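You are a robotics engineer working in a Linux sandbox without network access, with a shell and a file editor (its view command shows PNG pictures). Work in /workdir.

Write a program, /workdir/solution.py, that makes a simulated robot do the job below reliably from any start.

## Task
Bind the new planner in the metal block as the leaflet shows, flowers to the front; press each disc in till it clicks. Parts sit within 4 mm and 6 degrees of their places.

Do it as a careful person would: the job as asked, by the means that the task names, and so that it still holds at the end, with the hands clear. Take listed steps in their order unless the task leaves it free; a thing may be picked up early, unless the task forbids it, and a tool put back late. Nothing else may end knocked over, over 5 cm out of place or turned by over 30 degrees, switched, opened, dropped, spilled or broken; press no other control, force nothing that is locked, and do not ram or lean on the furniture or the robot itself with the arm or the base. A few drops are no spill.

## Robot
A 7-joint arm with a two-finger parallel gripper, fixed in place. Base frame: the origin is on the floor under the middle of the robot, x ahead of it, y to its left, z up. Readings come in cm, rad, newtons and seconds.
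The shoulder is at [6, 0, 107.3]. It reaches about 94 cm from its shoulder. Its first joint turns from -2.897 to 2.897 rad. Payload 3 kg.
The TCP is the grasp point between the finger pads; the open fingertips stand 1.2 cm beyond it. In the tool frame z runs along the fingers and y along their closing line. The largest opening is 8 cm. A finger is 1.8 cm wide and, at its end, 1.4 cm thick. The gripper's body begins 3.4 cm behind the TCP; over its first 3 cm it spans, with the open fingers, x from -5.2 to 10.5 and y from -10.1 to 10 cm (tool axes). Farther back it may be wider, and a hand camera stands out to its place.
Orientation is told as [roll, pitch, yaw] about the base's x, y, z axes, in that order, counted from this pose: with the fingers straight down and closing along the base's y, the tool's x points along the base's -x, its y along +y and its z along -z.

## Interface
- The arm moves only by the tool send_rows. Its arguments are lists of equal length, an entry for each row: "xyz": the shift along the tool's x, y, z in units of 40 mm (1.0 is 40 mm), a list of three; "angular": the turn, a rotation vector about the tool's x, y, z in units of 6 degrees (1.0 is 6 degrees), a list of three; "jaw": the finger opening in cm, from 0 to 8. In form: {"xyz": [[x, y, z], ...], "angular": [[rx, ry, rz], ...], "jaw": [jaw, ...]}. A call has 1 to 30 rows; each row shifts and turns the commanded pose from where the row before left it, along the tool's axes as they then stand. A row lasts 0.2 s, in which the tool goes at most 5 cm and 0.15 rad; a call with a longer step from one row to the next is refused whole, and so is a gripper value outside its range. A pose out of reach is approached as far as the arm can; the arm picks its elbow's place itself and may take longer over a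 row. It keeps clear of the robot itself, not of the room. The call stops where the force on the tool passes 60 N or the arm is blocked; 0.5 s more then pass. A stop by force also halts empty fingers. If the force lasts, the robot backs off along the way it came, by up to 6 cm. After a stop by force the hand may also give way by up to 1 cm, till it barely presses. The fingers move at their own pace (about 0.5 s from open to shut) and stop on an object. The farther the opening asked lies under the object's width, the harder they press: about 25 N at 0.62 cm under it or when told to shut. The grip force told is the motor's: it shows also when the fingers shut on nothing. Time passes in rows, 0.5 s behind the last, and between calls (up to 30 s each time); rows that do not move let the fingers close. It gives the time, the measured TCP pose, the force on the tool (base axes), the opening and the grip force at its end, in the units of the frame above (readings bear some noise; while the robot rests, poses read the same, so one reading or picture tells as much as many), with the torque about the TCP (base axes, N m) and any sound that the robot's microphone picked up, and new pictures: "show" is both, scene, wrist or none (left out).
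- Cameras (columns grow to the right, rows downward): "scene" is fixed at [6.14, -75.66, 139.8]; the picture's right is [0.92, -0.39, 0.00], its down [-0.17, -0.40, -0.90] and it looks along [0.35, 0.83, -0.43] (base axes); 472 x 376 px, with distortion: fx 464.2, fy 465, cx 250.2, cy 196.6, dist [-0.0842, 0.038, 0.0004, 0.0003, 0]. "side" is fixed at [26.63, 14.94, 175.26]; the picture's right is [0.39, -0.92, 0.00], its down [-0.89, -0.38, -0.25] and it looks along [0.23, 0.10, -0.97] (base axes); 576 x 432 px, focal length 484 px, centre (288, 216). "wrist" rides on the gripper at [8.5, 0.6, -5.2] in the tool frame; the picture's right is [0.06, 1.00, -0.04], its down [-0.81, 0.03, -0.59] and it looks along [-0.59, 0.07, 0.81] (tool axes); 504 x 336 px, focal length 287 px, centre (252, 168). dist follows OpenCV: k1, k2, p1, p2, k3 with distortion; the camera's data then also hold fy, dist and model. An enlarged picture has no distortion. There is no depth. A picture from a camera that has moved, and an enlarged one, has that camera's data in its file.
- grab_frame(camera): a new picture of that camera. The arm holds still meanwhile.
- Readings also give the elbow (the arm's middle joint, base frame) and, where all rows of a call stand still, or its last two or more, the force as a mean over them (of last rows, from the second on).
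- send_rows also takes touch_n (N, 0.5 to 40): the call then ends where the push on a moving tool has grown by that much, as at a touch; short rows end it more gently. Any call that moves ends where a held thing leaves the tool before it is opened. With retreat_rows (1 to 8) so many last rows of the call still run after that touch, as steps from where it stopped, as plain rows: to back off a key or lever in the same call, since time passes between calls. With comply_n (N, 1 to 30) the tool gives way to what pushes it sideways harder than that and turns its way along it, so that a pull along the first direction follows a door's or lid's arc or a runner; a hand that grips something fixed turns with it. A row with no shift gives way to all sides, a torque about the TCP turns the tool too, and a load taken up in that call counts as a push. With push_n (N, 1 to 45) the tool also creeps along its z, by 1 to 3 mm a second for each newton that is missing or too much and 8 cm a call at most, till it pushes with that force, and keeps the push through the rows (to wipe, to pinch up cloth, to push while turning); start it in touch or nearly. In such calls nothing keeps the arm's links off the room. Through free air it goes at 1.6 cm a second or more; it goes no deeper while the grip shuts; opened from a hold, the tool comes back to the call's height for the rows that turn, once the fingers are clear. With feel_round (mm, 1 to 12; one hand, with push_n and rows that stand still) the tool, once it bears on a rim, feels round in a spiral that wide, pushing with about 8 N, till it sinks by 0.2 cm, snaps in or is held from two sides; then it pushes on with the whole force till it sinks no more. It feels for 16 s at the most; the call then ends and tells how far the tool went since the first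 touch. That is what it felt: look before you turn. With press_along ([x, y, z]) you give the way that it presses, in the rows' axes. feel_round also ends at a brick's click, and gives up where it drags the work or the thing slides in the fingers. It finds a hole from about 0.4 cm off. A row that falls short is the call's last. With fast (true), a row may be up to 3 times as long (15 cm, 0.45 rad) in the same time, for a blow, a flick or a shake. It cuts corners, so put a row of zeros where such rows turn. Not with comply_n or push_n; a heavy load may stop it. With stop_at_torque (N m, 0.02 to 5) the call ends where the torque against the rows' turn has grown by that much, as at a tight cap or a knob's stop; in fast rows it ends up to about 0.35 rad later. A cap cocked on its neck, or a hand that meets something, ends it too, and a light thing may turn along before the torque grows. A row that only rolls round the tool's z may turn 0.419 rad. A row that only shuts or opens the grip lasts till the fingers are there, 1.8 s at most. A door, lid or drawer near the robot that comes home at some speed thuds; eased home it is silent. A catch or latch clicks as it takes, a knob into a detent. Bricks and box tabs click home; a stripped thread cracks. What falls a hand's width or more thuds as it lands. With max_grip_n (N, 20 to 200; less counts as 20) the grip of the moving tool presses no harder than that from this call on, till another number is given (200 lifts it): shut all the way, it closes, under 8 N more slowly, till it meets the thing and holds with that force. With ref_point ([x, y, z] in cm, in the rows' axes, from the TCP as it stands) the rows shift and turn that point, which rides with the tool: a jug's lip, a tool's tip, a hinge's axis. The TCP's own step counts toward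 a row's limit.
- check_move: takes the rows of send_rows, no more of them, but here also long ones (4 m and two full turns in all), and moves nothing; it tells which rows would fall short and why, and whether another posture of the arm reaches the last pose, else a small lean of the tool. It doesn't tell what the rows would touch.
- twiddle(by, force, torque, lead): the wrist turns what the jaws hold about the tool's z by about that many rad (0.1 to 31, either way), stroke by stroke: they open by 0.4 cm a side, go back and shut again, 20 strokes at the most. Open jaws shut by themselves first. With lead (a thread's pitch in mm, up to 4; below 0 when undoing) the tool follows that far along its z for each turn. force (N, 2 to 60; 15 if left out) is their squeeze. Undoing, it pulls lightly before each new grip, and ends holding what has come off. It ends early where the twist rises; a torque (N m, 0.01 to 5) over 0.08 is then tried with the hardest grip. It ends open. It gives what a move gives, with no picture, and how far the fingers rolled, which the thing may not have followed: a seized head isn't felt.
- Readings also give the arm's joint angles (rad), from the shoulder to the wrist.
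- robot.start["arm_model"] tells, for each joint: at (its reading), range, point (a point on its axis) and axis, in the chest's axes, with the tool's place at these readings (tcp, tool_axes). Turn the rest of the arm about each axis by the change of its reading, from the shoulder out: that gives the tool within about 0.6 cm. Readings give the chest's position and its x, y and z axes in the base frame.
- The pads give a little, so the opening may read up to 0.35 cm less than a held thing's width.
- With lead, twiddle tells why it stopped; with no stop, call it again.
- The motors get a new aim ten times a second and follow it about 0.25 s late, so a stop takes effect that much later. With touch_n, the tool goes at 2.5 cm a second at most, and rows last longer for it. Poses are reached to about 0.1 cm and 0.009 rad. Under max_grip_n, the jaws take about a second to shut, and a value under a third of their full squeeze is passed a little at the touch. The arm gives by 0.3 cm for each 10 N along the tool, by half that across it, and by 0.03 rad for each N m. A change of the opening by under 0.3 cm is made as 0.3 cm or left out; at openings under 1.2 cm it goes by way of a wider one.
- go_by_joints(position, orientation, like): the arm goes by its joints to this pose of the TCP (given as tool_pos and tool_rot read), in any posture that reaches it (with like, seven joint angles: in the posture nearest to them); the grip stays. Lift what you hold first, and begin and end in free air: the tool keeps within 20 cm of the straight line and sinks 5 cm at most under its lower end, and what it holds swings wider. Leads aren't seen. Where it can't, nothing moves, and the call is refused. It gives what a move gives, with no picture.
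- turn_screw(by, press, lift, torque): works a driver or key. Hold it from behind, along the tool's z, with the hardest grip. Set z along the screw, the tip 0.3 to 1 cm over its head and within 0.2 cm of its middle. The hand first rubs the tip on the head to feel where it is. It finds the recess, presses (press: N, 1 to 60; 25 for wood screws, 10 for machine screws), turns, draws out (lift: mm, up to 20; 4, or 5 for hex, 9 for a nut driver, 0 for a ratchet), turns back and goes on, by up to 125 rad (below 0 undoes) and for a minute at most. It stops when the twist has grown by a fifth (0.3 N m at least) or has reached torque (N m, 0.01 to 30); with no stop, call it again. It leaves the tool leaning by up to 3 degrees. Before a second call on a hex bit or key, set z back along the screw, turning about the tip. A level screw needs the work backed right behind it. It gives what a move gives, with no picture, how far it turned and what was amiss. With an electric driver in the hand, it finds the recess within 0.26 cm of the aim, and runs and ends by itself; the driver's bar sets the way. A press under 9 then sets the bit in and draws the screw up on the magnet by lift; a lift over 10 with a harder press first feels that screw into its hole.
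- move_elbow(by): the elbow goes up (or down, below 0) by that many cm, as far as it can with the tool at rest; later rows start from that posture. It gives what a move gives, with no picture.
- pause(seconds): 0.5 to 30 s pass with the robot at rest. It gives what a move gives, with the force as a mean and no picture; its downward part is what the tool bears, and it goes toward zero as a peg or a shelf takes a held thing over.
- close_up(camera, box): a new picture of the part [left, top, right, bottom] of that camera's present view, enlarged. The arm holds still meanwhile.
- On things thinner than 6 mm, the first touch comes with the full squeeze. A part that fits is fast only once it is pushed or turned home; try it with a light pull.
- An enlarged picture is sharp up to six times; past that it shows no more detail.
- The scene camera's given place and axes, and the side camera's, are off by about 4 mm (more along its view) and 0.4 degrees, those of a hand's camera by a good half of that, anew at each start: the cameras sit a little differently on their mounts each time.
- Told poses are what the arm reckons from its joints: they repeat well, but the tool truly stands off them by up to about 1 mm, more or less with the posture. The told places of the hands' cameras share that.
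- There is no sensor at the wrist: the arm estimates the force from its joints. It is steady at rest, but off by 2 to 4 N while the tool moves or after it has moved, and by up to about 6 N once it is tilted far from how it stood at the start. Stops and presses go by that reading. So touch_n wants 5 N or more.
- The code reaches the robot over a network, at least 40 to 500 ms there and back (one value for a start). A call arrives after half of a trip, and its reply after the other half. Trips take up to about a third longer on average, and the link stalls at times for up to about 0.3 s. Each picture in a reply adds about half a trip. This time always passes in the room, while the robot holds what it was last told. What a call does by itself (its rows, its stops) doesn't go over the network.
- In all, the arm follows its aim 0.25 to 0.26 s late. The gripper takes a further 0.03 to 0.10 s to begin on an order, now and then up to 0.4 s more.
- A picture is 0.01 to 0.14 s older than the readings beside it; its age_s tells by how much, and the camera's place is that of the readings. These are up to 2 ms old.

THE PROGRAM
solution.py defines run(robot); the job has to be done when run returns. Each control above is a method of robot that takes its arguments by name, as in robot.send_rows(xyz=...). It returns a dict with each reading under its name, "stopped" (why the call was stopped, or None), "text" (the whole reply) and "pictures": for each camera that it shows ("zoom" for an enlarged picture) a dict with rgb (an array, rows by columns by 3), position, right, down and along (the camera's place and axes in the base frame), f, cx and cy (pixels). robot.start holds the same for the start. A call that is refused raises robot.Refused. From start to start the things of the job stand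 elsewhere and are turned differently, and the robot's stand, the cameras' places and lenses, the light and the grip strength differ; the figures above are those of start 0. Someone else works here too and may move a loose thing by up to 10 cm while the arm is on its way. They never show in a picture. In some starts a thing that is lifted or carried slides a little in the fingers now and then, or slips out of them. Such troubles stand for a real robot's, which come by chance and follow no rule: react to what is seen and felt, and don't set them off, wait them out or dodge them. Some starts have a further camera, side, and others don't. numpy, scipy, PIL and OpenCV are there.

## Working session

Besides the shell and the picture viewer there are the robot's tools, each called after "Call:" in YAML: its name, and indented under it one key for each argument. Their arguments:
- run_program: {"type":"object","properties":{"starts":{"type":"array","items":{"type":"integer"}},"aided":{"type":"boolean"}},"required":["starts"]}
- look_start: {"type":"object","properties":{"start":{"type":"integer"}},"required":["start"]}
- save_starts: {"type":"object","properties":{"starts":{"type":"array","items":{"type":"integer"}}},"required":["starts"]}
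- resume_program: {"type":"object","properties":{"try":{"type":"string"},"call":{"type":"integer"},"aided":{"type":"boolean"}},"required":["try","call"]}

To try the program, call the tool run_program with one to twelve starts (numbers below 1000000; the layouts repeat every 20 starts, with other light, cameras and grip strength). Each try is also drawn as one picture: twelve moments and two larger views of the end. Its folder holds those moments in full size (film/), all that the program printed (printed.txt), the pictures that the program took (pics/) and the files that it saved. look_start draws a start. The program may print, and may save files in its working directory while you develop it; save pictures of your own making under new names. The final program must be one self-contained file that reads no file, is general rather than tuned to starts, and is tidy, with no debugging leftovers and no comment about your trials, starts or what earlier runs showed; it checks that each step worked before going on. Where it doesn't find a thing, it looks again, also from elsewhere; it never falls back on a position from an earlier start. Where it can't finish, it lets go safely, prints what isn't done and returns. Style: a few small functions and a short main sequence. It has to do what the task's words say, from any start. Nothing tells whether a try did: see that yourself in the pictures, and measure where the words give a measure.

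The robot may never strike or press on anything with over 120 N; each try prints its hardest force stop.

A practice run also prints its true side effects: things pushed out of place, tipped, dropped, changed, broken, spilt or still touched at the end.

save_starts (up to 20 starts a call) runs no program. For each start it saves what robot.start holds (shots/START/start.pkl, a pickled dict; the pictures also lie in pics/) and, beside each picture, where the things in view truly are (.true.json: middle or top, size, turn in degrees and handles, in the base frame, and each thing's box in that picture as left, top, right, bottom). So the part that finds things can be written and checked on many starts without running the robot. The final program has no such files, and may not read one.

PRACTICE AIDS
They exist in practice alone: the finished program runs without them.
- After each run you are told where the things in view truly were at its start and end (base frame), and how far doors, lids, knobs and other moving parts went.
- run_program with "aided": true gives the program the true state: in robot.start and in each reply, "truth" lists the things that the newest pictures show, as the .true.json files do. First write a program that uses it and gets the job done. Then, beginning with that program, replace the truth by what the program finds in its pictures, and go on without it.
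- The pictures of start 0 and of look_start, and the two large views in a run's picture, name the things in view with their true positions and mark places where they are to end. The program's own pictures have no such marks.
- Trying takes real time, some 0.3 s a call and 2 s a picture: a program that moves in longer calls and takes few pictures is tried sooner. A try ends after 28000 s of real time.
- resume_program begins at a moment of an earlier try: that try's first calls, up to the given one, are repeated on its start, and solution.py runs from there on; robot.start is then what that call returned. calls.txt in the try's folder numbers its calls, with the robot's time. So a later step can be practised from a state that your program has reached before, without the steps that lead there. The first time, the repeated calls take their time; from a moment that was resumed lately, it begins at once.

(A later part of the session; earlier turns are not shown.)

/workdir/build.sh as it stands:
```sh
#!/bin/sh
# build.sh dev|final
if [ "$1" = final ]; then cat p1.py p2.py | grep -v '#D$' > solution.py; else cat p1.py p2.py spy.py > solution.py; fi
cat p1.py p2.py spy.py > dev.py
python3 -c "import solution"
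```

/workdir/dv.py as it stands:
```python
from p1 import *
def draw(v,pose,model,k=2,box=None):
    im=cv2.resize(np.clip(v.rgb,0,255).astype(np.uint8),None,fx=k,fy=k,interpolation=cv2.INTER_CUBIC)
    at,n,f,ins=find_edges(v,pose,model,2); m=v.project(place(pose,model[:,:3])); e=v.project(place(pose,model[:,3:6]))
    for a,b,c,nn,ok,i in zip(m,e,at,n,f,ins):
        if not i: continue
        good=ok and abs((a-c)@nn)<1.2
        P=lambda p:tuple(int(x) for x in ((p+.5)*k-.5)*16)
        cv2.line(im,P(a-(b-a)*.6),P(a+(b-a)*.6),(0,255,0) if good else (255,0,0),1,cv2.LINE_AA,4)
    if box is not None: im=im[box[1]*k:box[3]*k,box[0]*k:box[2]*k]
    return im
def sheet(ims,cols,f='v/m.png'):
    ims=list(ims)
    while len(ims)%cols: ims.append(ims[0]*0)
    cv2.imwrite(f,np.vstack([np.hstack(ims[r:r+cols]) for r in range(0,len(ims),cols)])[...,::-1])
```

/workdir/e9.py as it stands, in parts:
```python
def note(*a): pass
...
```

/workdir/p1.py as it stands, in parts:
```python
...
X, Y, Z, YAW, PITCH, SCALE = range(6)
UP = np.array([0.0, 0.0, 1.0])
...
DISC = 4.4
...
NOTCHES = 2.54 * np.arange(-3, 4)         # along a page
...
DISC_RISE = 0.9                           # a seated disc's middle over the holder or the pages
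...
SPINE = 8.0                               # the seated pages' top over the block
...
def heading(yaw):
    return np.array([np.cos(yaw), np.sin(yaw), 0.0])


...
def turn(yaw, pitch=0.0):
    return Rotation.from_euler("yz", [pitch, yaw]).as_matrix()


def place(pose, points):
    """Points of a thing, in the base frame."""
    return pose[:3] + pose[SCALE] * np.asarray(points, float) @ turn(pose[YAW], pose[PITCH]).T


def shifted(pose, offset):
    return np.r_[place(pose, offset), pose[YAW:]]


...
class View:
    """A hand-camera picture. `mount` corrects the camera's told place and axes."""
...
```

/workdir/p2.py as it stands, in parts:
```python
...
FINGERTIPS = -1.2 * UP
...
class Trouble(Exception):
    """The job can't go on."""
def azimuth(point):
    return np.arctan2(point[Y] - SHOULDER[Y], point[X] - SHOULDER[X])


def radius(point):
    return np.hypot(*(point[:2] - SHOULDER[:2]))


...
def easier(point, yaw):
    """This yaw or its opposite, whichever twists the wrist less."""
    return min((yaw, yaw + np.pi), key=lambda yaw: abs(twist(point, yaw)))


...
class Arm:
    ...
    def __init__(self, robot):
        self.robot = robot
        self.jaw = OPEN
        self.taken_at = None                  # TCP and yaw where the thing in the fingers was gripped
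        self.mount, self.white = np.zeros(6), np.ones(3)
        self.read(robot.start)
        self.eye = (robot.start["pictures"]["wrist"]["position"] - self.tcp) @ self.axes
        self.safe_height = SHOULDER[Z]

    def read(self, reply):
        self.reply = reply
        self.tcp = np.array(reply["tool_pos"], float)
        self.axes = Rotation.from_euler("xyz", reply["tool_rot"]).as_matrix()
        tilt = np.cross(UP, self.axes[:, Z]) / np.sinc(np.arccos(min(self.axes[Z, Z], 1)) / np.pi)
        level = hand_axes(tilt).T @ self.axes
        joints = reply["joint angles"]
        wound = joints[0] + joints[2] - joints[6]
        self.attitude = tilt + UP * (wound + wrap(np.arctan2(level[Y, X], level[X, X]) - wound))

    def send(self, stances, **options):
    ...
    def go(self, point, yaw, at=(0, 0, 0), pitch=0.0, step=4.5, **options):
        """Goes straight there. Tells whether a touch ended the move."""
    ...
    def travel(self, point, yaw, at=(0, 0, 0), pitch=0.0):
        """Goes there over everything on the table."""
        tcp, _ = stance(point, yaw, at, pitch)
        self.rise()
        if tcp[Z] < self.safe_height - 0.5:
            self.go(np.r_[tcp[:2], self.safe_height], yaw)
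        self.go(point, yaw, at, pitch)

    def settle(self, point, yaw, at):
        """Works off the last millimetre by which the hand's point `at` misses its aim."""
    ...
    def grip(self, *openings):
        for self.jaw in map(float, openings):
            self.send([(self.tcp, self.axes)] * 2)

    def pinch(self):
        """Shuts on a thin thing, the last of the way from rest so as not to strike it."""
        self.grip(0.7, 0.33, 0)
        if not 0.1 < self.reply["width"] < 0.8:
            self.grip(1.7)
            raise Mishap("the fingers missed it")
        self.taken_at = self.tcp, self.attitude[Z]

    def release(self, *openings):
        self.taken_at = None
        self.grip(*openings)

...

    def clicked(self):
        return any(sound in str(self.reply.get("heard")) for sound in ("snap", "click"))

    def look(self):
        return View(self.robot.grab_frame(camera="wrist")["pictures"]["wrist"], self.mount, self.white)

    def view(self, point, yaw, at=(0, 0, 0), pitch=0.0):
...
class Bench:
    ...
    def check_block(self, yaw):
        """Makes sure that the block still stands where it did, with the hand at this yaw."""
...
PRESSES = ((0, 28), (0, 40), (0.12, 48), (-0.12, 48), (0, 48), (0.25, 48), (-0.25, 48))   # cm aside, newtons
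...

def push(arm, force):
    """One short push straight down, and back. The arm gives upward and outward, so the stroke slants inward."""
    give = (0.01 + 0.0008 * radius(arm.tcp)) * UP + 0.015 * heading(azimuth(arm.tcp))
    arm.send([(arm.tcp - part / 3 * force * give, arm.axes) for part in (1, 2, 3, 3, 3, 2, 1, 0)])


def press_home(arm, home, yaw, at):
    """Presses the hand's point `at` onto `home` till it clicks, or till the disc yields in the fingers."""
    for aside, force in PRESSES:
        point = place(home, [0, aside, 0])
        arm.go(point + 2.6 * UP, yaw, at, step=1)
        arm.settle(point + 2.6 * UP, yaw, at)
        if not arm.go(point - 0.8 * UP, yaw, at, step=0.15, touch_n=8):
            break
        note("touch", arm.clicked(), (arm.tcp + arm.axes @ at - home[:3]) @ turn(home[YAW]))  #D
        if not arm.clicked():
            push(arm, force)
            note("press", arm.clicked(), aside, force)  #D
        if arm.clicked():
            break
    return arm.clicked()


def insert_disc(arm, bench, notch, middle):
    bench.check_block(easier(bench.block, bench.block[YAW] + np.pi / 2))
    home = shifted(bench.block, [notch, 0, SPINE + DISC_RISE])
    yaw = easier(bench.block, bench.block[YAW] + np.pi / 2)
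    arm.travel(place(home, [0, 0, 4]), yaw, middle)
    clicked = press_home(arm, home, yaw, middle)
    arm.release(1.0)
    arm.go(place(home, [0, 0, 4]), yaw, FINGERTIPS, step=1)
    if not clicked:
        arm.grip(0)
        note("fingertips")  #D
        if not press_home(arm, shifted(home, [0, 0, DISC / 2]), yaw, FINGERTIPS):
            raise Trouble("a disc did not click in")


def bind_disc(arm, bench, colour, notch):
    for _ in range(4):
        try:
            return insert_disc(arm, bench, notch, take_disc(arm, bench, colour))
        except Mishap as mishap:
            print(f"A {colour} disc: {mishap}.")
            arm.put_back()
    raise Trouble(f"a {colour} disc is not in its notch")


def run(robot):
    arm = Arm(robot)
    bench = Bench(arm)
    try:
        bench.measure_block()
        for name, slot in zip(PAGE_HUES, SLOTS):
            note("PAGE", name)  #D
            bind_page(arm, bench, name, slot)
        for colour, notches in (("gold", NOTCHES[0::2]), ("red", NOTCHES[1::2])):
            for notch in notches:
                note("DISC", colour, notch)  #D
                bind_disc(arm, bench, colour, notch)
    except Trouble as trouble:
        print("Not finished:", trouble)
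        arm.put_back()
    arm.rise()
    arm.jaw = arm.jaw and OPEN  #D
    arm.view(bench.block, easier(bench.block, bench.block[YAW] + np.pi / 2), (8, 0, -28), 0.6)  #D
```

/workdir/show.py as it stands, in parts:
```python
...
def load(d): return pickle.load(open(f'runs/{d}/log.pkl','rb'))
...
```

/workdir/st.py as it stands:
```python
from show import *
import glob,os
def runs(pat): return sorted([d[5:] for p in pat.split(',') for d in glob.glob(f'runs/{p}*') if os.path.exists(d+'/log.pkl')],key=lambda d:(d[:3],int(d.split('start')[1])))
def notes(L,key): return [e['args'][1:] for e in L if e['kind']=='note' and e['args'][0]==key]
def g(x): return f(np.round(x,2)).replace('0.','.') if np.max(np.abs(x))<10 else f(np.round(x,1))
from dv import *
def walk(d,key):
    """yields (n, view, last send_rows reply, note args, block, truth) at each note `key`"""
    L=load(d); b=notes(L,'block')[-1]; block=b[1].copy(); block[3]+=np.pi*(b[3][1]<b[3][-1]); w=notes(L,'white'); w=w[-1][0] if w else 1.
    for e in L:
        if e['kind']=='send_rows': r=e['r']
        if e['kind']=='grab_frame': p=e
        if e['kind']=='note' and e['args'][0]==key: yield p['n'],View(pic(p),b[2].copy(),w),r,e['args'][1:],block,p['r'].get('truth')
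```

```bash
cd /workdir && cat p1.py && cat spy.py && cat res.py && cat ev.py
```

```text
"""Binds a disc-bound planner: five pages go into the block's slots, seven discs into their notches.

Everything is found with the hand camera. Lengths are in cm. A pose is [x, y, z, yaw, pitch, scale]
of the middle of a thing's top; the sizes below hold at scale 1, and the scale is measured.
"""
import copy
from contextlib import suppress

import cv2
import numpy as np
from scipy.ndimage import gaussian_filter1d, maximum_filter1d
from scipy.optimize import least_squares
from scipy.spatial.transform import Rotation

X, Y, Z, YAW, PITCH, SCALE = range(6)
UP = np.array([0.0, 0.0, 1.0])

BLOCK = (22.0, 9.0, 5.0)                  # length, width, height
HOLDER = (22.4, 6.4, 1.8)
COVER = (19.0, 0.3, 12.4)
SECTION = (17.8, 0.5, 11.7)
DISC = 4.4
SLOTS = (1.55, 0.82, 0.0, -0.82, -1.55)   # across the block, from the back to the front
NOTCHES = 2.54 * np.arange(-3, 4)         # along a page
NOTCH_WIDTH = 0.58
SEATS = 3.1 * np.arange(-3, 4)            # along the disc holder
DISC_RISE = 0.9                           # a seated disc's middle over the holder or the pages
RACK_FLOOR = 0.6                          # a page's foot over the table, in the rack
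SPINE = 8.0                               # the seated pages' top over the block
PAGE_HUES = {"back cover": 265, "blue section": 212, "yellow section": 47, "pink section": 345,
             "front cover": 168}


# ---------------------------------------------------------------- geometry

def heading(yaw):
    return np.array([np.cos(yaw), np.sin(yaw), 0.0])


def wrap(angle, period=2 * np.pi):
    return (angle + period / 2) % period - period / 2


def turn(yaw, pitch=0.0):
    return Rotation.from_euler("yz", [pitch, yaw]).as_matrix()


def place(pose, points):
    """Points of a thing, in the base frame."""
    return pose[:3] + pose[SCALE] * np.asarray(points, float) @ turn(pose[YAW], pose[PITCH]).T


def shifted(pose, offset):
    return np.r_[place(pose, offset), pose[YAW:]]


def grid(xs, ys, zs=0.0):
    return np.stack(np.meshgrid(xs, ys, zs), -1).squeeze()


def page_size(name):
    return COVER if "cover" in name else SECTION


def outline(*lines):
    """Short pieces (middle, end, is a bright ridge) of lines (from, to, pieces, is a bright ridge)."""
    rows = [np.r_[p + (q - p) / 2, q, ridge] for a, b, count, ridge in lines
            for p, q in zip(np.linspace(a, b, count + 1), np.linspace(a, b, count + 1)[1:])]
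    return np.array(rows)


def box_lines(size, eye=(0, 0)):
    """A box's four sides as they stand out against the table: at its top, or at its foot where they face the eye."""
    x, y, height = size[X] / 2, size[Y] / 2, size[Z]
    return ([(*grid([0.3 - x, x - 0.3], s * y, -height * (s * eye[Y] > y)), 14, False) for s in (-1, 1)]
            + [(*grid(s * x, [0.3 - y, y - 0.3], -height * (s * eye[X] > x)), 10, False) for s in (-1, 1)])


def silhouette(view, pose, size):
    return view, outline(*box_lines(size, (view.position - pose[:3]) @ turn(pose[YAW])))


def teeth(size):
    """Where each tooth of a page's notched edge begins and ends."""
    sides = np.r_[-size[X] / 2, NOTCHES - NOTCH_WIDTH / 2, NOTCHES + NOTCH_WIDTH / 2, size[X] / 2]
    return np.sort(sides).reshape(-1, 2)


def page_face(size):
    """The edges of a page that show from its -y side."""
    sides, y = teeth(size).ravel(), size[Y] / 2
    return outline(*[((x, -y, -0.2), (x, -y, -1.1), 1, False) for x in sides[1:-1]],
                   *[((x, -y, -0.2), (x, -y, -3.2), 4, False) for x in sides[[0, -1]]],
                   *[((a + 0.2, y, 0), (b - 0.2, y, 0), 2, False) for a, b in teeth(size)])


def page_top(size):
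    """The edges of a page that show from above."""
    y = size[Y] / 2
    return outline(*[((a + 0.2, s, 0), (b - 0.2, s, 0), 2, False) for a, b in teeth(size) for s in (-y, y)],
                   *[((x, -0.7 * y, 0), (x, 0.7 * y, 0), 2, False) for x in teeth(size).ravel()])


def rim(angles):
    """Points on an upright disc's rim, counted from its top."""
    return DISC / 2 * np.c_[0 * angles, np.sin(angles), np.cos(angles)]


BLOCK_OUTLINE = outline(*box_lines(BLOCK), *[((-8.5, y, 0), (8.5, y, 0), 8, True)
                                             for y in (-1.23, -0.41, 0.41, 1.23)])
DISC_FLANKS = outline(*[(*rim(side * np.r_[a, a + 0.12]), 1, False)
                        for side in (-1, 1) for a in np.arange(0.8, 1.6, 0.12)])


# ---------------------------------------------------------------- pictures

class View:
    """A hand-camera picture. `mount` corrects the camera's told place and axes."""

    def __init__(self, picture, mount, white=1.0):
        self.rgb = np.ascontiguousarray(picture["rgb"] / white, np.float32)
        self.position = np.array(picture["position"], float)
        self.axes = np.column_stack([picture[k] for k in ("right", "down", "along")])
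        self.focal = picture["f"]
        self.centre = np.array([picture["cx"], picture["cy"]]) - 0.5
        self.mount = mount

    def project(self, points):
        seen = (points - self.position) @ self.axes - self.mount[:3]
        seen = seen @ Rotation.from_rotvec(self.mount[3:]).as_matrix()
        return seen[..., :2] / np.maximum(seen[..., 2:], 0.1) * self.focal + self.centre

    def altered(self, **changes):
        view = copy.copy(self)
        vars(view).update(changes)
        return view

    def without(self, pose, corners):
        """This view with a box blanked out."""
        hull = cv2.convexHull(self.project(place(pose, corners.reshape(-1, 3))).astype(np.int32))
        return self.altered(rgb=cv2.fillConvexPoly(self.rgb.copy(), hull, (np.nan,) * 3))

    def pixels(self, where):
        """Colours at picture coordinates; NaN outside the picture."""
        flat = where.reshape(len(where), -1, 2).astype(np.float32)
        colours = cv2.remap(self.rgb, flat, None, cv2.INTER_LINEAR, borderValue=(np.nan,) * 3)
        return colours.reshape(where.shape[:-1] + (3,))

    def colours(self, pose, points):
        return self.pixels(self.project(place(pose, points)))

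    def colour(self, pose, points):
        colours = self.colours(pose, points).reshape(-1, 3)
        return np.ma.median(np.ma.masked_invalid(colours), 0).filled(0)

    def frame(self, height, yaw=0.0):
        """The level pose at this height that the camera looks at."""
        along = self.axes[:, 2]
        return np.r_[self.position + along * (height - self.position[Z]) / along[Z], yaw, 0, 1]


def find_edges(view, pose, model, reach):
    """For each piece of the model: the sharpest edge within `reach` pixels, its normal, and if there is one."""
    middle = view.project(place(pose, model[:, :3]))
    along = view.project(place(pose, model[:, 3:6])) - middle
    normal = along[:, ::-1] * [1, -1] / np.linalg.norm(along, axis=1, keepdims=True)
    steps = np.arange(-reach - 3, reach + 3.1, 0.5)
    profile = view.pixels(middle[:, None, None] + steps[:, None, None] * normal[:, None, None]
                          + np.linspace(-1, 1, 9)[:, None] * along[:, None, None]).mean(2)
    ridge = model[:, 6] > 0
    sharp = np.linalg.norm(gaussian_filter1d(profile, 1.5, axis=1, order=1), axis=2)
    sharp[ridge] = -3 * gaussian_filter1d(profile[ridge].mean(2), 2.2, axis=1, order=2) * (reach <= 2)
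    inside = np.isfinite(profile).all((1, 2))
    sharp = np.nan_to_num(sharp)
    index = sharp[:, 6:-6].argmax(1) + 6
    before, peak, after = (sharp[np.arange(len(index)), index + k] for k in (-1, 0, 1))
    offset = steps[index] + 0.25 * np.clip((before - after) / np.minimum(before - 2 * peak + after, -1e-6), -1, 1)
    found = inside & (peak >= np.maximum(before, after)) & (peak > 1.0)
    return middle + offset[:, None] * normal, normal, found, inside


def fit(sights, pose, slack, reaches=(6, 3, 2, 2), mount_slack=0.0):
    """Lays a thing's edges onto pictures; a sight is (view, model). The pose may change by about `slack`,
    the camera's mount by about `mount_slack`. Returns the share of edges that agree in the poorer
    sights, and the pose."""
    mount = sights[0][0].mount
    start = np.r_[pose, mount]
    slack = np.r_[slack, np.broadcast_to(mount_slack, 6)]
    spread = np.diag(slack)[:, slack > 0]
    change = np.zeros(spread.shape[1])

    def misses(change):
        state = start + spread @ change
        mount[:] = state[6:]
        return [((view.project(place(state[:6], model[:, :3])) - at) * normal).sum(1)[found]
                for (view, model), (at, normal, found, _) in zip(sights, edges)]

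    for reach in reaches:
        edges = [find_edges(view, pose, model, reach) for view, model in sights]
        soft = max(0.6, reach / 5)
        change = least_squares(lambda c: np.r_[soft * np.arctan(np.concatenate(misses(c)) / soft), 0.5 * c], change).x
        pose = (start + spread @ change)[:6]
    shares = [np.sum(abs(miss) < 1.2) / max(inside.sum(), len(inside) / 4)
              for miss, (*_, inside) in zip(misses(change), edges)]
    return sorted(shares)[len(shares) // 3], pose


def best(scored):
    return max(scored, key=lambda item: item[0], default=(0, None))


def find_bar(view, height, weights, inner, outer):
    """The (contrast, pose) at which a mix of log colours is highest in all inner boxes against all outer
    ones. A box is (x, y, length, width) and stands for its mirror images too."""
    cell, peaks = 0.4, []
    cells = grid(*[np.arange(-55, 55, cell)] * 2)

    def means(plan, boxes):
        for x, y, length, width in boxes:
            mean = cv2.sepFilter2D(plan, -1, *[np.full(n, 1 / n) for n in (int(length / cell) | 1, int(width / cell) | 1)])
            for dx, dy in {(x, y), (-x, y), (x, -y), (-x, -y)}:
                yield np.roll(mean, (round(dy / cell), round(dx / cell)), (0, 1))

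    for yaw in np.radians(np.arange(0, 180, 3)):
        frame = view.frame(height, yaw)
        plan = np.log(view.colours(frame, cells) + 10) @ np.float32(weights)
        contrast = np.nan_to_num(np.min(list(means(plan, inner)), 0) - np.max(list(means(plan, outer)), 0))
        contrast = cv2.GaussianBlur(contrast, (0, 0), 1)
        peaks.append((contrast.max(), shifted(frame, cells.reshape(-1, 3)[contrast.argmax()])))
    return best(peaks)


def spot_block(view, table):
    """Fine dark lines in a plain frame."""
    lines = view.altered(rgb=cv2.morphologyEx(view.rgb, cv2.MORPH_BLACKHAT, np.ones((5, 5))))
    return find_bar(lines, table + BLOCK[Z], (0.33, 0.33, 0.33), [(0, 0, 5, 3), (6.5, 0, 5, 3)],
                    [(0, 3.2, 6, 1), (6.5, 3.2, 6, 1), (10.4, 0, 1, 6)])


def spot_moved_block(view, last):
    """The block's outline near where it was; pages may hide its slots."""
    starts = (shifted(last, offset) for offset in grid(*[np.arange(-10, 11, 2.5)] * 2).reshape(-1, 3))
    return best(fit([silhouette(view, pose, BLOCK)], pose, [2, 2, 0, 0.1, 0, 0], (14, 7, 3, 2)) for pose in starts)


def spot_holder(view, table):
    """A dark, reddish bar."""
    return find_bar(view, table + HOLDER[Z], (1, -1.5, -0.5), [(0, 0, 7, 5.4), (7.6, 0, 6, 5.4)],
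                    [(0, 5.2, 7, 2), (7.6, 5.2, 6, 2), (13.2, 0, 2, 6)])


def hue_and_depth(colours):
    """Hue in degrees and saturation."""
    hsv = cv2.cvtColor(np.nan_to_num(colours).reshape(1, -1, 3).astype(np.float32) + 5, cv2.COLOR_RGB2HSV)
    return np.moveaxis(hsv.reshape(colours.shape)[..., :2], -1, 0)


def spot_rack(view, table, block):
    """The (area, pose) of the largest patch of cool colours, the covers', away from the block."""
    frame, cells = view.frame(table + 9), grid(*[np.arange(-55, 55, 0.5)] * 2)
    hue, depth = hue_and_depth(view.without(block, grid([-11, 11], [-3, 3], [0, SPINE + 1])).colours(frame, cells))
    cool = (abs(hue - 215) < 75) & (depth > 0.25)
    area = cv2.GaussianBlur(cool.astype(np.float32), (0, 0), 12)
    return area.max(), shifted(frame, cells.reshape(-1, 3)[area.argmax()])


def notched_edges(view, frame, size, yaws):
    """Poses near `frame` at which the picture looks most like the top of a page: [(score, pose)]."""
    cell, peaks = 0.1, []
    cells = grid(np.arange(-19, 19, cell), np.arange(-17, 17, cell))
    xs = np.arange(-110, 111) * cell
    comb = np.exp(-((xs[:, None] - teeth(size).ravel()) / 0.13) ** 2 / 2).max(1)
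    comb = comb / comb.sum() - (comb < 0.1) / np.sum(comb < 0.1)
    for yaw in yaws:
        pose = np.r_[frame[:3], yaw, frame[PITCH:]]
        plan = cv2.GaussianBlur(np.log(view.colours(pose, cells) + 20), (0, 0), 0.7)
        across, along = (np.nan_to_num(np.linalg.norm(g, axis=2)) for g in np.gradient(plan, axis=(0, 1)))
        cuts = cv2.sepFilter2D((along - across) / (along + across + 0.03), -1, comb, np.full(7, 1 / 7))
        scores = cuts.max(1)
        for row in np.flatnonzero((scores == maximum_filter1d(scores, 31)) & (scores > 0.12)):
            peaks.append((scores[row], shifted(pose, cells[row, cuts[row].argmax()])))
    kept = []
    for score, pose in sorted(peaks, key=lambda peak: -peak[0]):
        if all(abs((pose - other)[:3] @ heading(other[YAW] + np.pi / 2)) > 2.5 for _, other in kept):
            kept.append((score, pose))
    return kept[:7]


def fit_face(view, size, pose):
    return best(fit([(view, page_face(size))], shifted(pose, [0, y, 0]), [0.5, 0.5, 0.05, 0.02, 0, 0], (4, 2, 2))
                for y in (-0.3, 0, 0.3, 0.6))


def page_name(view, size, pose):
    """Which page has the colour of these teeth."""
    hue, depth = hue_and_depth(view.colour(pose, grid(NOTCHES[1:] - 1.27, -size[Y] / 2, [-0.3, -0.6, -0.9])))
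    name = min(PAGE_HUES, key=lambda name: abs(wrap(PAGE_HUES[name] - hue, 360)))
    return name if page_size(name) == size and depth > 0.15 else None


def shows_flowers(view, pose):
    hue, depth = hue_and_depth(view.colours(pose, grid(np.arange(-7, 7, 0.2), -COVER[Y] / 2, np.arange(-7, -2, 0.2))))
    note("flowers", np.mean((abs(hue - PAGE_HUES["front cover"]) > 50)[depth > 0]))  #D
    return np.mean((abs(hue - PAGE_HUES["front cover"]) > 50) & (depth > 0)) > 0.1


def read_rack(view, rack):
    """The poses of the pages in the rack, by name. `rack` is a guess, on the table."""
    found = []
    for size in (COVER, SECTION):
        tops = shifted(rack, [0, 0, RACK_FLOOR + size[Z]])
        for score, guess in notched_edges(view, tops, size, rack[YAW] + np.radians(np.arange(-4, 5))):
            share, pose = fit_face(view, size, guess)
            if share > 0.6 and score + share > 1.0:
                found.append((score + share, page_name(view, size, pose), pose))
                note("page", found[-1][1], score, share, pose)  #D
    return {name: pose for _, name, pose in sorted(found, key=lambda page: page[0]) if name}


def fit_holder(view, pose):
    dimmed = view.altered(rgb=view.rgb / 5)   # so that faint edges don't count
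    return best(fit([silhouette(dimmed, pose, HOLDER)], shifted(pose, offset), [1, 1, 0.05, 0.05, 0, 0], (5, 3, 2))
                for offset in grid(np.linspace(-1.8, 1.8, 7), [-0.6, 0, 0.6]).reshape(-1, 3))


def disc_score(views, holder, seat, colour):
    """How much more vivid than the holder's wood this seat shows that colour."""
    crown = foot = wood = 0
    for view in views:
        eye = (view.position - holder[:3]) @ turn(holder[YAW])
        arc = np.arctan2(eye[Y], eye[Z]) + np.linspace(-0.9, 0.9, 11)
        crown += view.colour(holder, [seat, 0, DISC_RISE] + 0.98 * rim(arc))
        foot += view.colour(holder, grid(seat, np.linspace(-1.5, 1.5, 11)))
        wood += view.colour(holder, grid(SEATS, -2.7))
    note("vivid", (np.ptp(crown) + np.ptp(foot)) / np.ptp(wood))  #D
    seen = "gold" if wrap(hue_and_depth(crown)[0], 360) > 17 else "red"
    return (seen == colour) * (np.ptp(crown) + np.ptp(foot)) / np.ptp(wood)


# ---- development logging
import pickle, traceback, time
LOG = []
def note(*a):
    LOG.append(dict(kind='note', args=copy.deepcopy(a)))
class Spy:
    def __init__(s, robot):
        s._r = robot; s.start = robot.start; s.Refused = robot.Refused; s.n = 0
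        LOG.append(dict(kind='start', truth=robot.start.get('truth')))
    def __getattr__(s, name):
        def call(**kw):
            r = getattr(s._r, name)(**kw); s.n += 1
            e = {k: v for k, v in r.items() if k != 'pictures'}
            for cam, pic in (r.get('pictures') or {}).items():
                e['pic'] = dict(pic, rgb=cv2.imencode('.png', pic['rgb'])[1])
            LOG.append(dict(kind=name, n=s.n, kw=kw, r=e))
            return r
        return call
_run = run
def run(robot):
    try:
        _run(Spy(robot))
    except Exception:
        traceback.print_exc(); print(traceback.format_exc()[-600:])
    pickle.dump(LOG, open('log.pkl', 'wb'))
# judge runs from the last truth
from st import *
from lib0 import thing
def judge(T):
    b=thing(T,'binding block')
    if not b: return 'no block'
    b=b[0]; return b
for d in runs(sys.argv[1]):
    L=load(d); B=notes(L,'block'); txt=open(f'runs/{d}/printed.txt').read().strip().replace('\n',' / ')[-260:]
    Ts=[e['r']['truth'] for e in L if e.get('r',{}).get('truth')]
    last=[e for e in L if e['kind']=='send_rows'][-1]; stops=[l for l in extra(last['r']) if 'stops' in l or 'hardest' in l]
    o=f"{d} t{last['r']['t']:.0f}"
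    if Ts:
        T=Ts[-1]; b=thing(T,'binding block')[0]; blk=B[-1][1]; s=blk[5]; yaw=blk[3]+np.pi*(abs(wrap(blk[3]-np.radians(b['yaw'])))>1.5)
        c=np.r_[b['centre'][:2],b['foot_top_z'][1]]; loc=lambda t:(np.array(t['centre'])-c)@turn(yaw)
        pe=[np.linalg.norm(loc(thing(T,n)[0])-s*np.array([0,y,8-page_size(n)[2]/2])) if thing(T,n) else 99 for n,y in zip(PAGE_HUES,SLOTS)]
        D=[loc(t) for t in thing(T,'binding disc')] or [np.ones(3)*99]
        de=[min(np.linalg.norm(x-s*np.array([n,0,8.9])) for x in D) for n in NOTCHES]
        fl=thing(T,'front cover') and abs(wrap(thing(T,'front cover')[0]['yaw']-b['yaw'],360))<6
        o+=f" {'OK ' if max(pe+de)<.38 and fl else 'BAD'} p{g(max(pe))} d{g(max(de))}"
    o+=' F'+''.join({'DISC':lambda a:'|','fingertips':lambda a:'T','press':lambda a:f"{a[3]}{'' if a[1] else '!'}"}.get(e['args'][0],lambda a:'')(e['args']) for e in L if e['kind']=='note')
    m=lambda k,i=0:g(min([a[i] for a in notes(L,k)],default=0))
    o+=f" blk{m('block')} chk{m('check block')}/{g(max([np.abs(a[1]).max() for a in notes(L,'check block')],default=0))} face{m('edge')} edge{m('edge',1)} seat{m('seated',1)}/{g(max([np.linalg.norm(a[2]) for a in notes(L,'seated')],default=0))} hold{m('holder')} pre{m('pre disc')} roll{m('rolled')}"
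    V=np.array([a[0] for a in notes(L,'vivid')]); J=np.array([e['r']['joint angles'] for e in L if e['kind']=='send_rows'])
    if len(V): o+=f" viv{g(V[V<2.25].max(initial=0))}/{g(V[V>2.25].min(initial=9))}"
    o+=f" j3 {g(abs(J[:,2]).max())} u{sum(e['kind']=='go_by_joints' for e in L)}"+''.join(f' SUNK{g(a[0])}' for a in notes(L,'sunk') if a[0]<a[1]-.3)
    o+=''.join(f" SHORT@{e['n']}" for e in L if e['kind']=='send_rows' and 'out of reach' in e['r']['text'])[:40]
    print(o,*stops,txt)
# events per run: in-hand offsets by live truth, slips, moves
from st import *
from scipy.spatial.transform import Rotation as Rot
for d in runs(sys.argv[1]):
    L=load(d); o=''; cur=None; ref=None; pos={}
    for e in L:
        if e['kind']=='note' and e['args'][0] in('PAGE','DISC'): cur=e['args'][1]; ref=None
        if e['kind']=='send_rows' and e['r'].get('truth'):
            last=e['r']; jaw=e['kw']['jaw'][-1]; T=last['truth']
            if jaw>0: ref=None; t0=last['t']; z0=last['tool_pos'][2]
            if 'left the tool' in last['text'] and jaw==0: o+=f" {cur[:2]}LEFT@{e['n']}(t+{last['t']-t0:.1f} z+{last['tool_pos'][2]-z0:.0f})"
            if last.get('heard') and last['heard']!='snap': o+=f" {last['heard']}@{e['n']}"
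            for t in T:
                if t['name'] in('binding block','page rack','disc rack','leaflet'):
                    if t['name'] in pos and np.linalg.norm(np.subtract(t['centre'],pos[t['name']]))>.3 and not(jaw==.7 and t['name']=='page rack'): o+=f" MOVE@{e['n']} {t['name'][:6]}{f(np.subtract(t['centre'],pos[t['name']])[:2])}"
                    pos[t['name']]=t['centre']
            if cur and jaw==0 and last['width']>.15:
                name=cur if ' ' in cur else 'binding disc'; c=[t for t in T if t['name']==name]
                if not c: continue
                t=min(c,key=lambda t:np.linalg.norm(np.subtract(t['centre'],last['tool_pos'])))
                rel=np.subtract(t['centre'],last['tool_pos'])@Rot.from_euler('xyz',last['tool_rot']).as_matrix()
                if ref is None: ref=rel
                elif np.abs(rel-ref).max()>.25: o+=f" {cur[:2]}-slide@{e['n']}(t+{last['t']-t0:.0f}){g((rel-ref)[[0,2]].round(1))}"+(f"t{t['tilt']}" if ' ' in cur else ''); ref=rel
    if o: print(d,o[:600])
```

```bash
cd /workdir && cat st.py && cat sh.sh && cat t19.py && ls runs | tail -30 && python3 - <<'E'
from st import *
import collections
C=collections.Counter()
for d in runs('024')+runs('025')+runs('016'):
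    for e in load(d):
        if 'r' in e and e['r'].get('heard'): C[(e['kind'],repr(e['r']['heard']))]+=1
print(C)
E
```

```text
from show import *
import glob,os
def runs(pat): return sorted([d[5:] for p in pat.split(',') for d in glob.glob(f'runs/{p}*') if os.path.exists(d+'/log.pkl')],key=lambda d:(d[:3],int(d.split('start')[1])))
def notes(L,key): return [e['args'][1:] for e in L if e['kind']=='note' and e['args'][0]==key]
def g(x): return f(np.round(x,2)).replace('0.','.') if np.max(np.abs(x))<10 else f(np.round(x,1))
from dv import *
def walk(d,key):
    """yields (n, view, last send_rows reply, note args, block, truth) at each note `key`"""
    L=load(d); b=notes(L,'block')[-1]; block=b[1].copy(); block[3]+=np.pi*(b[3][1]<b[3][-1]); w=notes(L,'white'); w=w[-1][0] if w else 1.
    for e in L:
        if e['kind']=='send_rows': r=e['r']
        if e['kind']=='grab_frame': p=e
        if e['kind']=='note' and e['args'][0]==key: yield p['n'],View(pic(p),b[2].copy(),w),r,e['args'][1:],block,p['r'].get('truth')
#!/bin/sh
python3 show.py "$@" | cut -c1-${W:-170} | sed -E 's/([ [-])0\./\1./g'
# live truth during calls lo..hi: block, pages, nearest disc in the estimated block frame (changes only)
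from t12 import *
d=sys.argv[1]; lo,hi=int(sys.argv[2]),int(sys.argv[3])
L=load(d); blk=notes(L,'block')[-1]; b=blk[1].copy(); b[3]+=np.pi*(blk[3][1]<blk[3][-1]); last={}
for e in L:
    if e['kind']=='send_rows' and lo<=e['n']<=hi:
        T=e['r']['truth']; o=''
        for n,k in zip(['binding block',*PAGE_HUES,'binding disc'],['BL','ba','bl','ye','pi','fr','D']):
            t=thing(T,n)
            if t:
                t=min(t,key=lambda t:np.linalg.norm(np.subtract(t['centre'],e['r']['tool_pos'])))
                cur=(tuple(t['centre']),t['tilt'],t['yaw'])
                if last.get(n)!=cur: o+=f" {k}{g((np.array(cur[0])-b[:3])@turn(b[3]))}t{cur[1]}y{wrap(cur[2]-np.degrees(b[3]),180):.0f}"
                last[n]=cur
        if o or e['r'].get('heard'): print(e['n'],np.round(e['r']['contact_force']@turn(b[3])).astype(int),o,e['r'].get('heard') or '')
020_start136
021_start157
022_start136
023_start157
024_start0
024_start136
024_start143
024_start157
024_start201
024_start202
024_start205
024_start208
024_start211
024_start214
024_start215
024_start4
025_start203
025_start206
025_start207
025_start209
025_start210
025_start212
025_start213
025_start216
025_start217
025_start218
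025_start219
025_start220
026_start210
027_start210
Counter({('send_rows', "'snap'"): 223, ('send_rows', "'pop'"): 2, ('send_rows', "'thud'"): 1})
```

```bash
cd /workdir && ./sh.sh 025_start212 70 112 | cut -c1-220
```

```text
72 edge .658 .446 [22.423 76.794 86.52 -.876 . .961]
74 settled [.006 -.031 .04] .001
81 check block 1. [-.15 -.012 .] -.001
85 settled [.039 .008 -.026] .
85 over
86 settled [-.035 .039 -.005] .
87   > 127.7 [37.79, 55.47, 89.99] [-.002, -.005, .92] F [-1.7, 2.0, .2] w .49 ["stopped in row 6: the force on the tool changed by as much as was asked; the command
87 sunk .015 1.405
89 settled [.041 .036 -.035] .002
89 over
90 settled [-.044 -.045 -.045] .002
91   > 134.1 [37.66, 55.48, 89.92] [-.005, -.004, .925] F [-2.8, -2.0, 1.3] w .49 ["stopped in row 7: the force on the tool changed by as much as was asked; the comma
91 sunk .085 1.405
93 settled [-.057 .034 .045] -.003
93 over
94 settled [.049 .017 -.015] .006
95   > 140.3 [37.64, 55.52, 89.93] [.004, -.003, .92] F [-3.9, -1.1, .8] w .45 ["stopped in row 7: the force on the tool changed by as much as was asked; the command
95 sunk .075 1.405
98 settled [.015 -.002 .015] -.007
98 over
99 settled [.014 -.014 -.035] .
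100   > 147.1 [37.87, 55.44, 90.08] [.0, -.003, .923] F [-2.1, .3, 1.1] w .45 ["stopped in row 6: the force on the tool changed by as much as was asked; the commande
100 sunk -.075 1.405
102 settled [-.035 -.031 -.015] .
102 over
103 settled [-.011 -.003 -.065] -.002
104   > 153.4 [37.95, 55.68, 90.0] [-.001, -.007, .921] F [-2.0, .4, 2.5] w .45 ["stopped in row 7: the force on the tool changed by as much as was asked; the comman
104 sunk .005 1.405
107 settled [-.002 -.046 -.055] .001
107 over
108 settled [-.028 .023 .125] .
109 sunk 1.335 1.405
```

```bash
cd /workdir && python3 t19.py 025_start212 72 112 | cut -c1-200; python3 ev.py 025_start212; cat t10.py
```

```text
73 [1 1 2]  BL[.03 .2 -2.46]t0y0 ba[-.06 1.64 1.64]t0y0 bl[8.1 26.4 1.3]t0y77 ye[-6.9 29.7 1.3]t0y77 pi[4.3 27.2 1.3]t0y77 fr[0.5 28. 1.6]t1y77 D[4. -20.3 -2.3]t0y61 
75 [0 1 1]  bl[7.8 26.3 1.3]t3y77 
76 [3 0 1]  bl[7.8 26.3 1.3]t1y77 ye[-7.1 29.8 1.3]t0y77 pi[4.1 27.1 1.3]t0y77 fr[0.4 28.1 1.6]t0y77 
77 [ 3 -1  2]  bl[7.8 26.3 1.3]t0y77 
78 [1 2 0]  bl[7.6 26.4 4.8]t0y77 pi[4. 27.2 1.3]t0y77 
79 [ 0 -1 -2]  bl[7.6 26.4 19.2]t0y77 
80 [0 2 1]  bl[-4.6 1. 19.]t0y0 
82 [-1  2  0]  bl[0.2 -2.9 19.1]t1y0 
83 [0 1 1]  bl[.25 -2.9 8.34]t0y0 
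84 [-1  0 -2]  bl[.43 1. 7.74]t0y0 
85 [0 0 1]  bl[.21 .96 7.64]t0y0 
86 [1 0 1]  bl[.35 .94 5.84]t0y0 
87 [1 3 0]  bl[.35 .94 5.44]t0y0 
88 [-1  0 -1]  bl[.36 1.08 7.54]t0y0 
89 [-1  1 -1]  bl[.35 .94 7.64]t0y0 
90 [0 1 1]  bl[.43 1. 5.94]t0y0 
91 [-3  1  1]  bl[.28 1.02 5.34]t0y0 
92 [ 0  1 -2]  bl[.36 1.08 7.54]t0y0 
93 [ 0  1 -2]  bl[.36 1.08 7.64]t0y0 
94 [1 2 2]  bl[.22 1.1 5.84]t0y0 
95 [-3  2  1]  bl[.28 1.02 5.34]t0y0 
96 [ 0  1 -2]  bl[.33 .8 7.54]t1y0 
97 [ 0  0 -1]  bl[.33 .8 7.64]t1y0 
99 [1 0 0]  bl[.33 .8 5.84]t1y0 
100 [-1  2  1]  bl[.33 .8 5.54]t1y0 
101 [-1  1 -1]  bl[.41 .86 7.64]t1y0 
102 [-1  3 -2]  bl[.63 .9 7.64]t1y0 
103 [-1  1 -1]  bl[.49 .92 5.94]t1y0 
104 [-1  2  3]  bl[.63 .9 5.44]t1y0 
105 [ 1  0 -1]  bl[-.07 1. 7.64]t1y0 
106 [0 0 0]  bl[.13 .9 7.64]t1y0 
107 [1 1 1]  bl[.14 1.04 7.64]t1y0 
108 [0 0 1]  bl[.13 .9 5.74]t1y0 
109 [-2  0  2]  bl[.07 .98 4.14]t0y0 
110 [1 0 3]  bl[.07 .98 1.94]t0y0 
025_start212  fr-slide@207(t+7)[-.2 .1]t0 re-slide@371(t+9)[.3 -.1] re-slide@398(t+8)[.3 .] re-slide@434(t+16)[.3 -.1]
from st import *
from lib0 import thing
from scipy.spatial.transform import Rotation as Rot
for d in runs(sys.argv[1]):
    L=load(d); blk=notes(L,'block')[-1]; b=blk[1].copy(); b[3]+=np.pi*(blk[3][1]<blk[3][-1]); cur=None; print(d)
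    for e in L:
        if e['kind']=='note' and e['args'][0] in('PAGE','DISC'): cur=e['args'][1]; k=0
        if e['kind']=='grab_frame': T=e['r']['truth']; r0=r
        if e['kind']=='send_rows': r=e['r']; n=e['n']
        if e['kind']=='note' and e['args'][0]=='sunk':
            t=thing(T,cur)[0]; tb=thing(T,'binding block')[0]; A=turn(b[3]); k+=1
            off=(np.array(t['centre'])-tb['centre'])@A-[0,SLOTS[list(PAGE_HUES).index(cur)]*b[5],0]
            if k<=int(sys.argv[2]): print(' ',n,cur[:4],'off',g(off[:2]),'foot',g(t['foot_top_z'][0]-tb['foot_top_z'][1]),'t',t['tilt'],wrap(t['yaw']-tb['yaw'],180),'sunk',g(e['args'][1]),'dF',g(np.subtract(r['contact_force'],r0['contact_force'])@A),'dM',g(np.subtract(r['moment'],r0['moment'])@A),'w',r['width'],r['grasp_force'],(r['stopped'] or '')[11:17])
```

```bash
cd /workdir && cat e8.py; echo ------; cat e9.py; python3 res.py 024,025 | cut -c1-110
```

```text
def note(*a): pass
def run(robot):
    arm=Arm.__new__(Arm); arm.robot=robot; arm.jaw=0.; arm.taken_at=None; arm.read(robot.start); arm.safe_height=100
    T=robot.grab_frame(camera='wrist')['truth']
    b=[t for t in T if t['name']=='binding block'][0]; block=np.r_[b['centre'][:2],b['foot_top_z'][1],np.radians(b['yaw']),0,b['size'][0]/22]
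    yaw=easier(block,block[YAW]+np.pi/2)
    for n in NOTCHES:
        top=place(block,[n,0,SPINE+DISC_RISE+DISC/2]); H=[]
        arm.travel(top+UP,yaw,FINGERTIPS); arm.settle(top+UP,yaw,FINGERTIPS)
        arm.go(top-.8*UP,yaw,FINGERTIPS,step=.15,touch_n=8); H.append(arm.reply.get('heard')); z=arm.tcp[Z]-1.2-top[Z]
        give = (0.01 + 0.0008 * radius(arm.tcp)) * UP + 0.015 * heading(azimuth(arm.tcp))
        arm.send([(arm.tcp - part / 3 * 28 * give, arm.axes) for part in (1, 2, 3)]); H.append(arm.reply.get('heard')); F=arm.reply['contact_force']
        arm.send([(arm.tcp + part / 3 * F[Z] * give, arm.axes) for part in (1, 2, 3)]); H.append(arm.reply.get('heard'))
        print(n,round(z,2),H,F,arm.reply['contact_force'])
    arm.rise()
------

def note(*a): pass
def run(robot):
    arm=Arm.__new__(Arm); arm.robot=robot; arm.jaw=0.; arm.taken_at=None; arm.read(robot.start); arm.safe_height=100
    for seq in ((.8,0),(1.,0),(1.3,0),(.7,.33,0),(.7,.2,0),(.7,.1)):
        o=[]
        for k in range(5):
            arm.grip(*seq); o.append((arm.reply['width'],round(arm.reply['grasp_force']),arm.reply['stopped']))
        print(seq,o)
024_start0 t708 OK  p.09 d.07 F||||||| blk.96 chk1./.2 face.79 edge.64 seat.68/.1 hold1. pre.87 roll.64 viv1.7
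024_start4 t809 OK  p.14 d.2 F|||||28|| blk1. chk1./.05 face.87 edge.38 seat.26/.35 hold1. pre.85 roll.57 viv1
024_start136 t713 OK  p.1 d.13 F||28|28|28|28|28|28 blk1. chk.86/.04 face.87 edge.32 seat.55/.15 hold1. pre.75
024_start143 t407 BAD p16.5 d28.6 F blk1. chk1./.09 face.66 edge.63 seat.18/.38 hold0 pre0 roll0 j3 .9 u1 The 
024_start157 t712 OK  p.1 d.14 F|28!40|28!40|28!40|28|28|28!40|28!40 blk.98 chk1./.2 face.84 edge.47 seat.66/.
024_start201 t680 OK  p.18 d.09 F||||||| blk1. chk1./.09 face.87 edge.45 seat.61/.14 hold.96 pre.94 roll.64 vi
024_start202 t646 OK  p.13 d.11 F|28|28|28|28|28|28|28 blk1. chk1./.18 face.84 edge.47 seat.58/.12 hold.94 pre
024_start205 t674 OK  p.19 d.12 F|28|28|28|28|||28 blk.99 chk.9/.05 face.84 edge.74 seat.71/.22 hold.98 pre.84
024_start208 t720 OK  p.12 d.13 F|||28|||| blk1. chk.97/.07 face.63 edge.45 seat.82/.13 hold.96 pre.82 roll.57
024_start211 t622 OK  p.1 d.12 F||||||| blk.98 chk.9/.1 face.82 edge.53 seat.79/.16 hold1. pre.83 roll.5 viv1.
024_start214 t693 OK  p.11 d.08 F||||||| blk1. chk1./.13 face.79 edge.47 seat.32/.26 hold.94 pre.9 roll.64 viv
024_start215 t616 OK  p.14 d.16 F||||||| blk1. chk.9/.05 face.87 edge.68 seat.84/.1 hold.96 pre.89 roll.57 viv
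025_start203 t800 OK  p.15 d.13 F|28|||||28| blk1. chk1./.1 face.82 edge.59 seat.21/.19 hold.96 pre.87 roll.5 
025_start206 t773 OK  p.18 d.18 F||||||| blk1. chk.96/.09 face.66 edge.57 seat.74/.39 hold.96 pre.79 roll.57 v
025_start207 t661 OK  p.14 d.15 F||||28|||28 blk1. chk.88/.06 face.66 edge.45 seat.76/.11 hold.96 pre1. roll.6
025_start209 t656 OK  p.16 d.1 F||||||| blk1. chk.88/.06 face.92 edge.45 seat.61/.16 hold.94 pre.79 roll.57 vi
025_start210 t738 OK  p.1 d.18 F||||||28| blk.97 chk.92/.08 face.82 edge.48 seat.66/.14 hold.94 pre.86 roll.5 
025_start212 t635 OK  p.15 d.1 F||||||| blk.99 chk.93/.16 face.66 edge.43 seat.47/.1 hold.96 pre.88 roll.57 vi
025_start213 t695 OK  p.13 d.14 F||||||| blk1. chk.95/.08 face.82 edge.52 seat.24/.39 hold1. pre.83 roll.5 viv
025_start216 t718 OK  p.11 d.06 F||||||| blk1. chk.95/.13 face.84 edge.64 seat.87/.38 hold.94 pre.76 roll.64 v
025_start217 t685 OK  p.11 d.12 F||||28||28| blk1. chk.88/.12 face.89 edge.63 seat.76/.16 hold1. pre.83 roll.5
025_start218 t649 OK  p.15 d.21 F||||||| blk.98 chk.93/.04 face.79 edge.59 seat.76/.17 hold.92 pre.86 roll.64 
025_start219 t655 OK  p.13 d.12 F||||||| blk.98 chk.97/.07 face.71 edge.46 seat.68/.2 hold1. pre.85 roll.57 vi
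025_start220 t758 OK  p.12 d.13 F|||||||28 blk.94 chk1./.09 face.82 edge.48 seat.87/.14 hold1. pre.83 roll.64 
```

```bash
cd /workdir && python3 - <<'E'
from st import *
for d in runs('024,025'):
    L=load(d); o=[]; prev=None
    for e in L:
        if e['kind']=='send_rows':
            j=e['kw']['jaw'][-1]
            if j==0 and prev==.33: o.append(round(e['r']['grasp_force']))
            prev=j
    print(d[4:],*o)
E
```

```text
start0 25 25 25 25 26 25 25 25 25 25 25 26
start4 36 36 36 36 36 36 36 36 36 36 36 36 36 36
start136 23 23 23 24 23 23 23 23 23 23 23 23
start143 51 51 51 51 51 51
start157 52 52 52 52 52 52 51 52 52 52 52 52
start201 36 36 36 36 36 36 36 36 35 36 36 36 36
start202 32 32 32 32 31 32 32 32 32 32 32 32
start205 31 31 31 32 32 32 31 31 31 31 31 31
start208 41 41 41 41 41 41 41 41 41 41 41 41
start211 25 25 25 25 25 24 25 25 25 25 25 25
start214 24 24 24 24 24 24 24 23 24 24 24 24 24 24
start215 58 58 58 58 58 58 58 58 58 58 58 58
start203 58 58 58 58 58 57 58 58 58 58 58 58 58
start206 41 41 41 40 42 41 42 41 41 41 41 41
start207 36 36 36 36 36 36 36 36 36 36 36 36
start209 46 46 46 46 46 46 46 46 46 46 46 46
start210 22 5 5 22 3 3 3 3 3 22 4 4
start212 62 62 62 62 62 62 62 62 62 62 62 62
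start213 61 61 61 61 61 61 61 61 62 61 61 61 61
start216 56 56 56 56 56 56 56 56 56 56 56 56
start217 60 60 60 60 60 60 60 61 60 61 60 60
start218 41 40 40 39 40 40 40 40 40 40 40 41
start219 63 64 63 63 63 63 63 63 62 63 63 63
start220 39 39 39 39 39 39 39 39 39 39 39 39
```

```bash
cd /workdir && python3 - <<'E'
s=open('p2.py').read()
s=s.replace('''        self.taken_at = None                  # TCP and yaw where the thing in the fingers was gripped
''','''        self.taken_at = None                  # TCP and yaw where the thing in the fingers was gripped
        self.snaps = self.pops = 0            # how often a disc was heard to click in, and to come loose
''')
s=s.replace('''    def read(self, reply):
        self.reply = reply
''','''    def listen(self, reply):
        heard = str(reply.get("heard"))
        self.snaps += heard.count("snap") + heard.count("click")
        self.pops += heard.count("pop")
        return reply

    def read(self, reply):
        self.reply = self.listen(reply)
''')
s=s.replace('''        self.grip(0.7, 0.33, 0)
''','''        self.grip(0.7, 0.33, 0)
        if self.reply["grasp_force"] < 18:
            self.grip(0.8, 0)
''')
s=s.replace('''    def clicked(self):
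        return any(sound in str(self.reply.get("heard")) for sound in ("snap", "click"))

''','')
s=s.replace('''        return View(self.robot.grab_frame(camera="wrist")["pictures"]["wrist"], self.mount, self.white)
''','''        reply = self.listen(self.robot.grab_frame(camera="wrist"))
        return View(reply["pictures"]["wrist"], self.mount, self.white)
''')
a=s.index('def push(arm'); b=s.index('def bind_disc')
s=s[:a]+'''def push(arm, force):
    """One short push straight down, and off. The arm gives upward and outward, so the stroke slants inward."""
    give = (0.01 + 0.0008 * radius(arm.tcp)) * UP + 0.015 * heading(azimuth(arm.tcp))
    arm.send([(arm.tcp - part / 3 * force * give, arm.axes) for part in (1, 2, 3)])
    load = np.clip(arm.reply["contact_force"][Z], 0, force)
    note("load", arm.reply["contact_force"][Z])  #D
    arm.send([(arm.tcp + part / 3 * load * give, arm.axes) for part in (1, 2, 3)])


def press_home(arm, homes, yaw, at):
    """Presses the hand's point `at` onto these places in turn, harder and harder. Tells whether it clicked."""
    snaps = arm.snaps
    for (aside, force), home in product(PRESSES, homes):
        point = place(home, [0, aside, 0])
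        arm.go(point + 2.6 * UP, yaw, at, step=1)
        arm.settle(point + 2.6 * UP, yaw, at)
        touched = arm.go(point - 0.8 * UP, yaw, at, step=0.15, touch_n=8)
        note("touch", arm.snaps > snaps, (arm.tcp + arm.axes @ at - home[:3]) @ turn(home[YAW]))  #D
        if touched and arm.snaps == snaps:
            push(arm, force)
            note("press", arm.snaps > snaps, aside, force)  #D
        if arm.snaps > snaps or not touched:
            break
        arm.go(point + 2.6 * UP, yaw, at, step=1)
    return arm.snaps > snaps


def insert_disc(arm, bench, notch, middle):
    bench.check_block(easier(bench.block, bench.block[YAW] + np.pi / 2))
    home = shifted(bench.block, [notch, 0, SPINE + DISC_RISE])
    yaw = easier(bench.block, bench.block[YAW] + np.pi / 2)
    arm.travel(place(home, [0, 0, 4]), yaw, middle)
    press_home(arm, [home], yaw, middle)
    arm.release(1.0)
    arm.go(place(home, [0, 0, 4]), yaw, FINGERTIPS, step=1)


def secure_discs(arm, bench, filled):
    """Presses with the shut fingertips if the last disc has not clicked in, or if any has come loose again."""
    for _ in range(4):
        if arm.snaps - arm.pops >= len(filled):
            return
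        note("fingertips")  #D
        arm.grip(0)
        tops = [shifted(bench.block, [notch, 0, SPINE + DISC_RISE + DISC / 2]) for notch in filled[::-1]]
        if not press_home(arm, tops if arm.pops else tops[:1], arm.attitude[Z], FINGERTIPS):
            break
        arm.go(arm.tcp + 2 * UP, arm.attitude[Z])
    raise Trouble("a disc did not click in")


'''+s[b:]
s=s.replace('''        for colour, notches in (("gold", NOTCHES[0::2]), ("red", NOTCHES[1::2])):
            for notch in notches:
                note("DISC", colour, notch)  #D
                bind_disc(arm, bench, colour, notch)
''','''        filled = []
        for colour, notches in (("gold", NOTCHES[0::2]), ("red", NOTCHES[1::2])):
            for notch in notches:
                note("DISC", colour, notch)  #D
                bind_disc(arm, bench, colour, notch)
                filled.append(notch)
                secure_discs(arm, bench, filled)
''')
s=s.replace("except Trouble as trouble:","except (Trouble, Mishap) as trouble:")
open('p2.py','w').write(s)
s=open('p1.py').read()
s=s.replace("from contextlib import suppress\n","from contextlib import suppress\nfrom itertools import product\n")
open('p1.py','w').write(s)
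s=open('res.py').read()
s=s.replace("""        o+=f" {'OK ' if max(pe+de)<.38 and fl else 'BAD'} p""","""        H=' '.join(str(e['r'].get('heard')) for e in L if 'r' in e); net=H.count('snap')-H.count('pop')
        o+=f" {'OK' if max(pe+de)<.38 and fl and net==7 else 'BAD'}{' pops%d'%H.count('pop') if 'pop' in H else ''} p""")
open('res.py','w').write(s)
E
./build.sh dev
```

```text
(no output)
```

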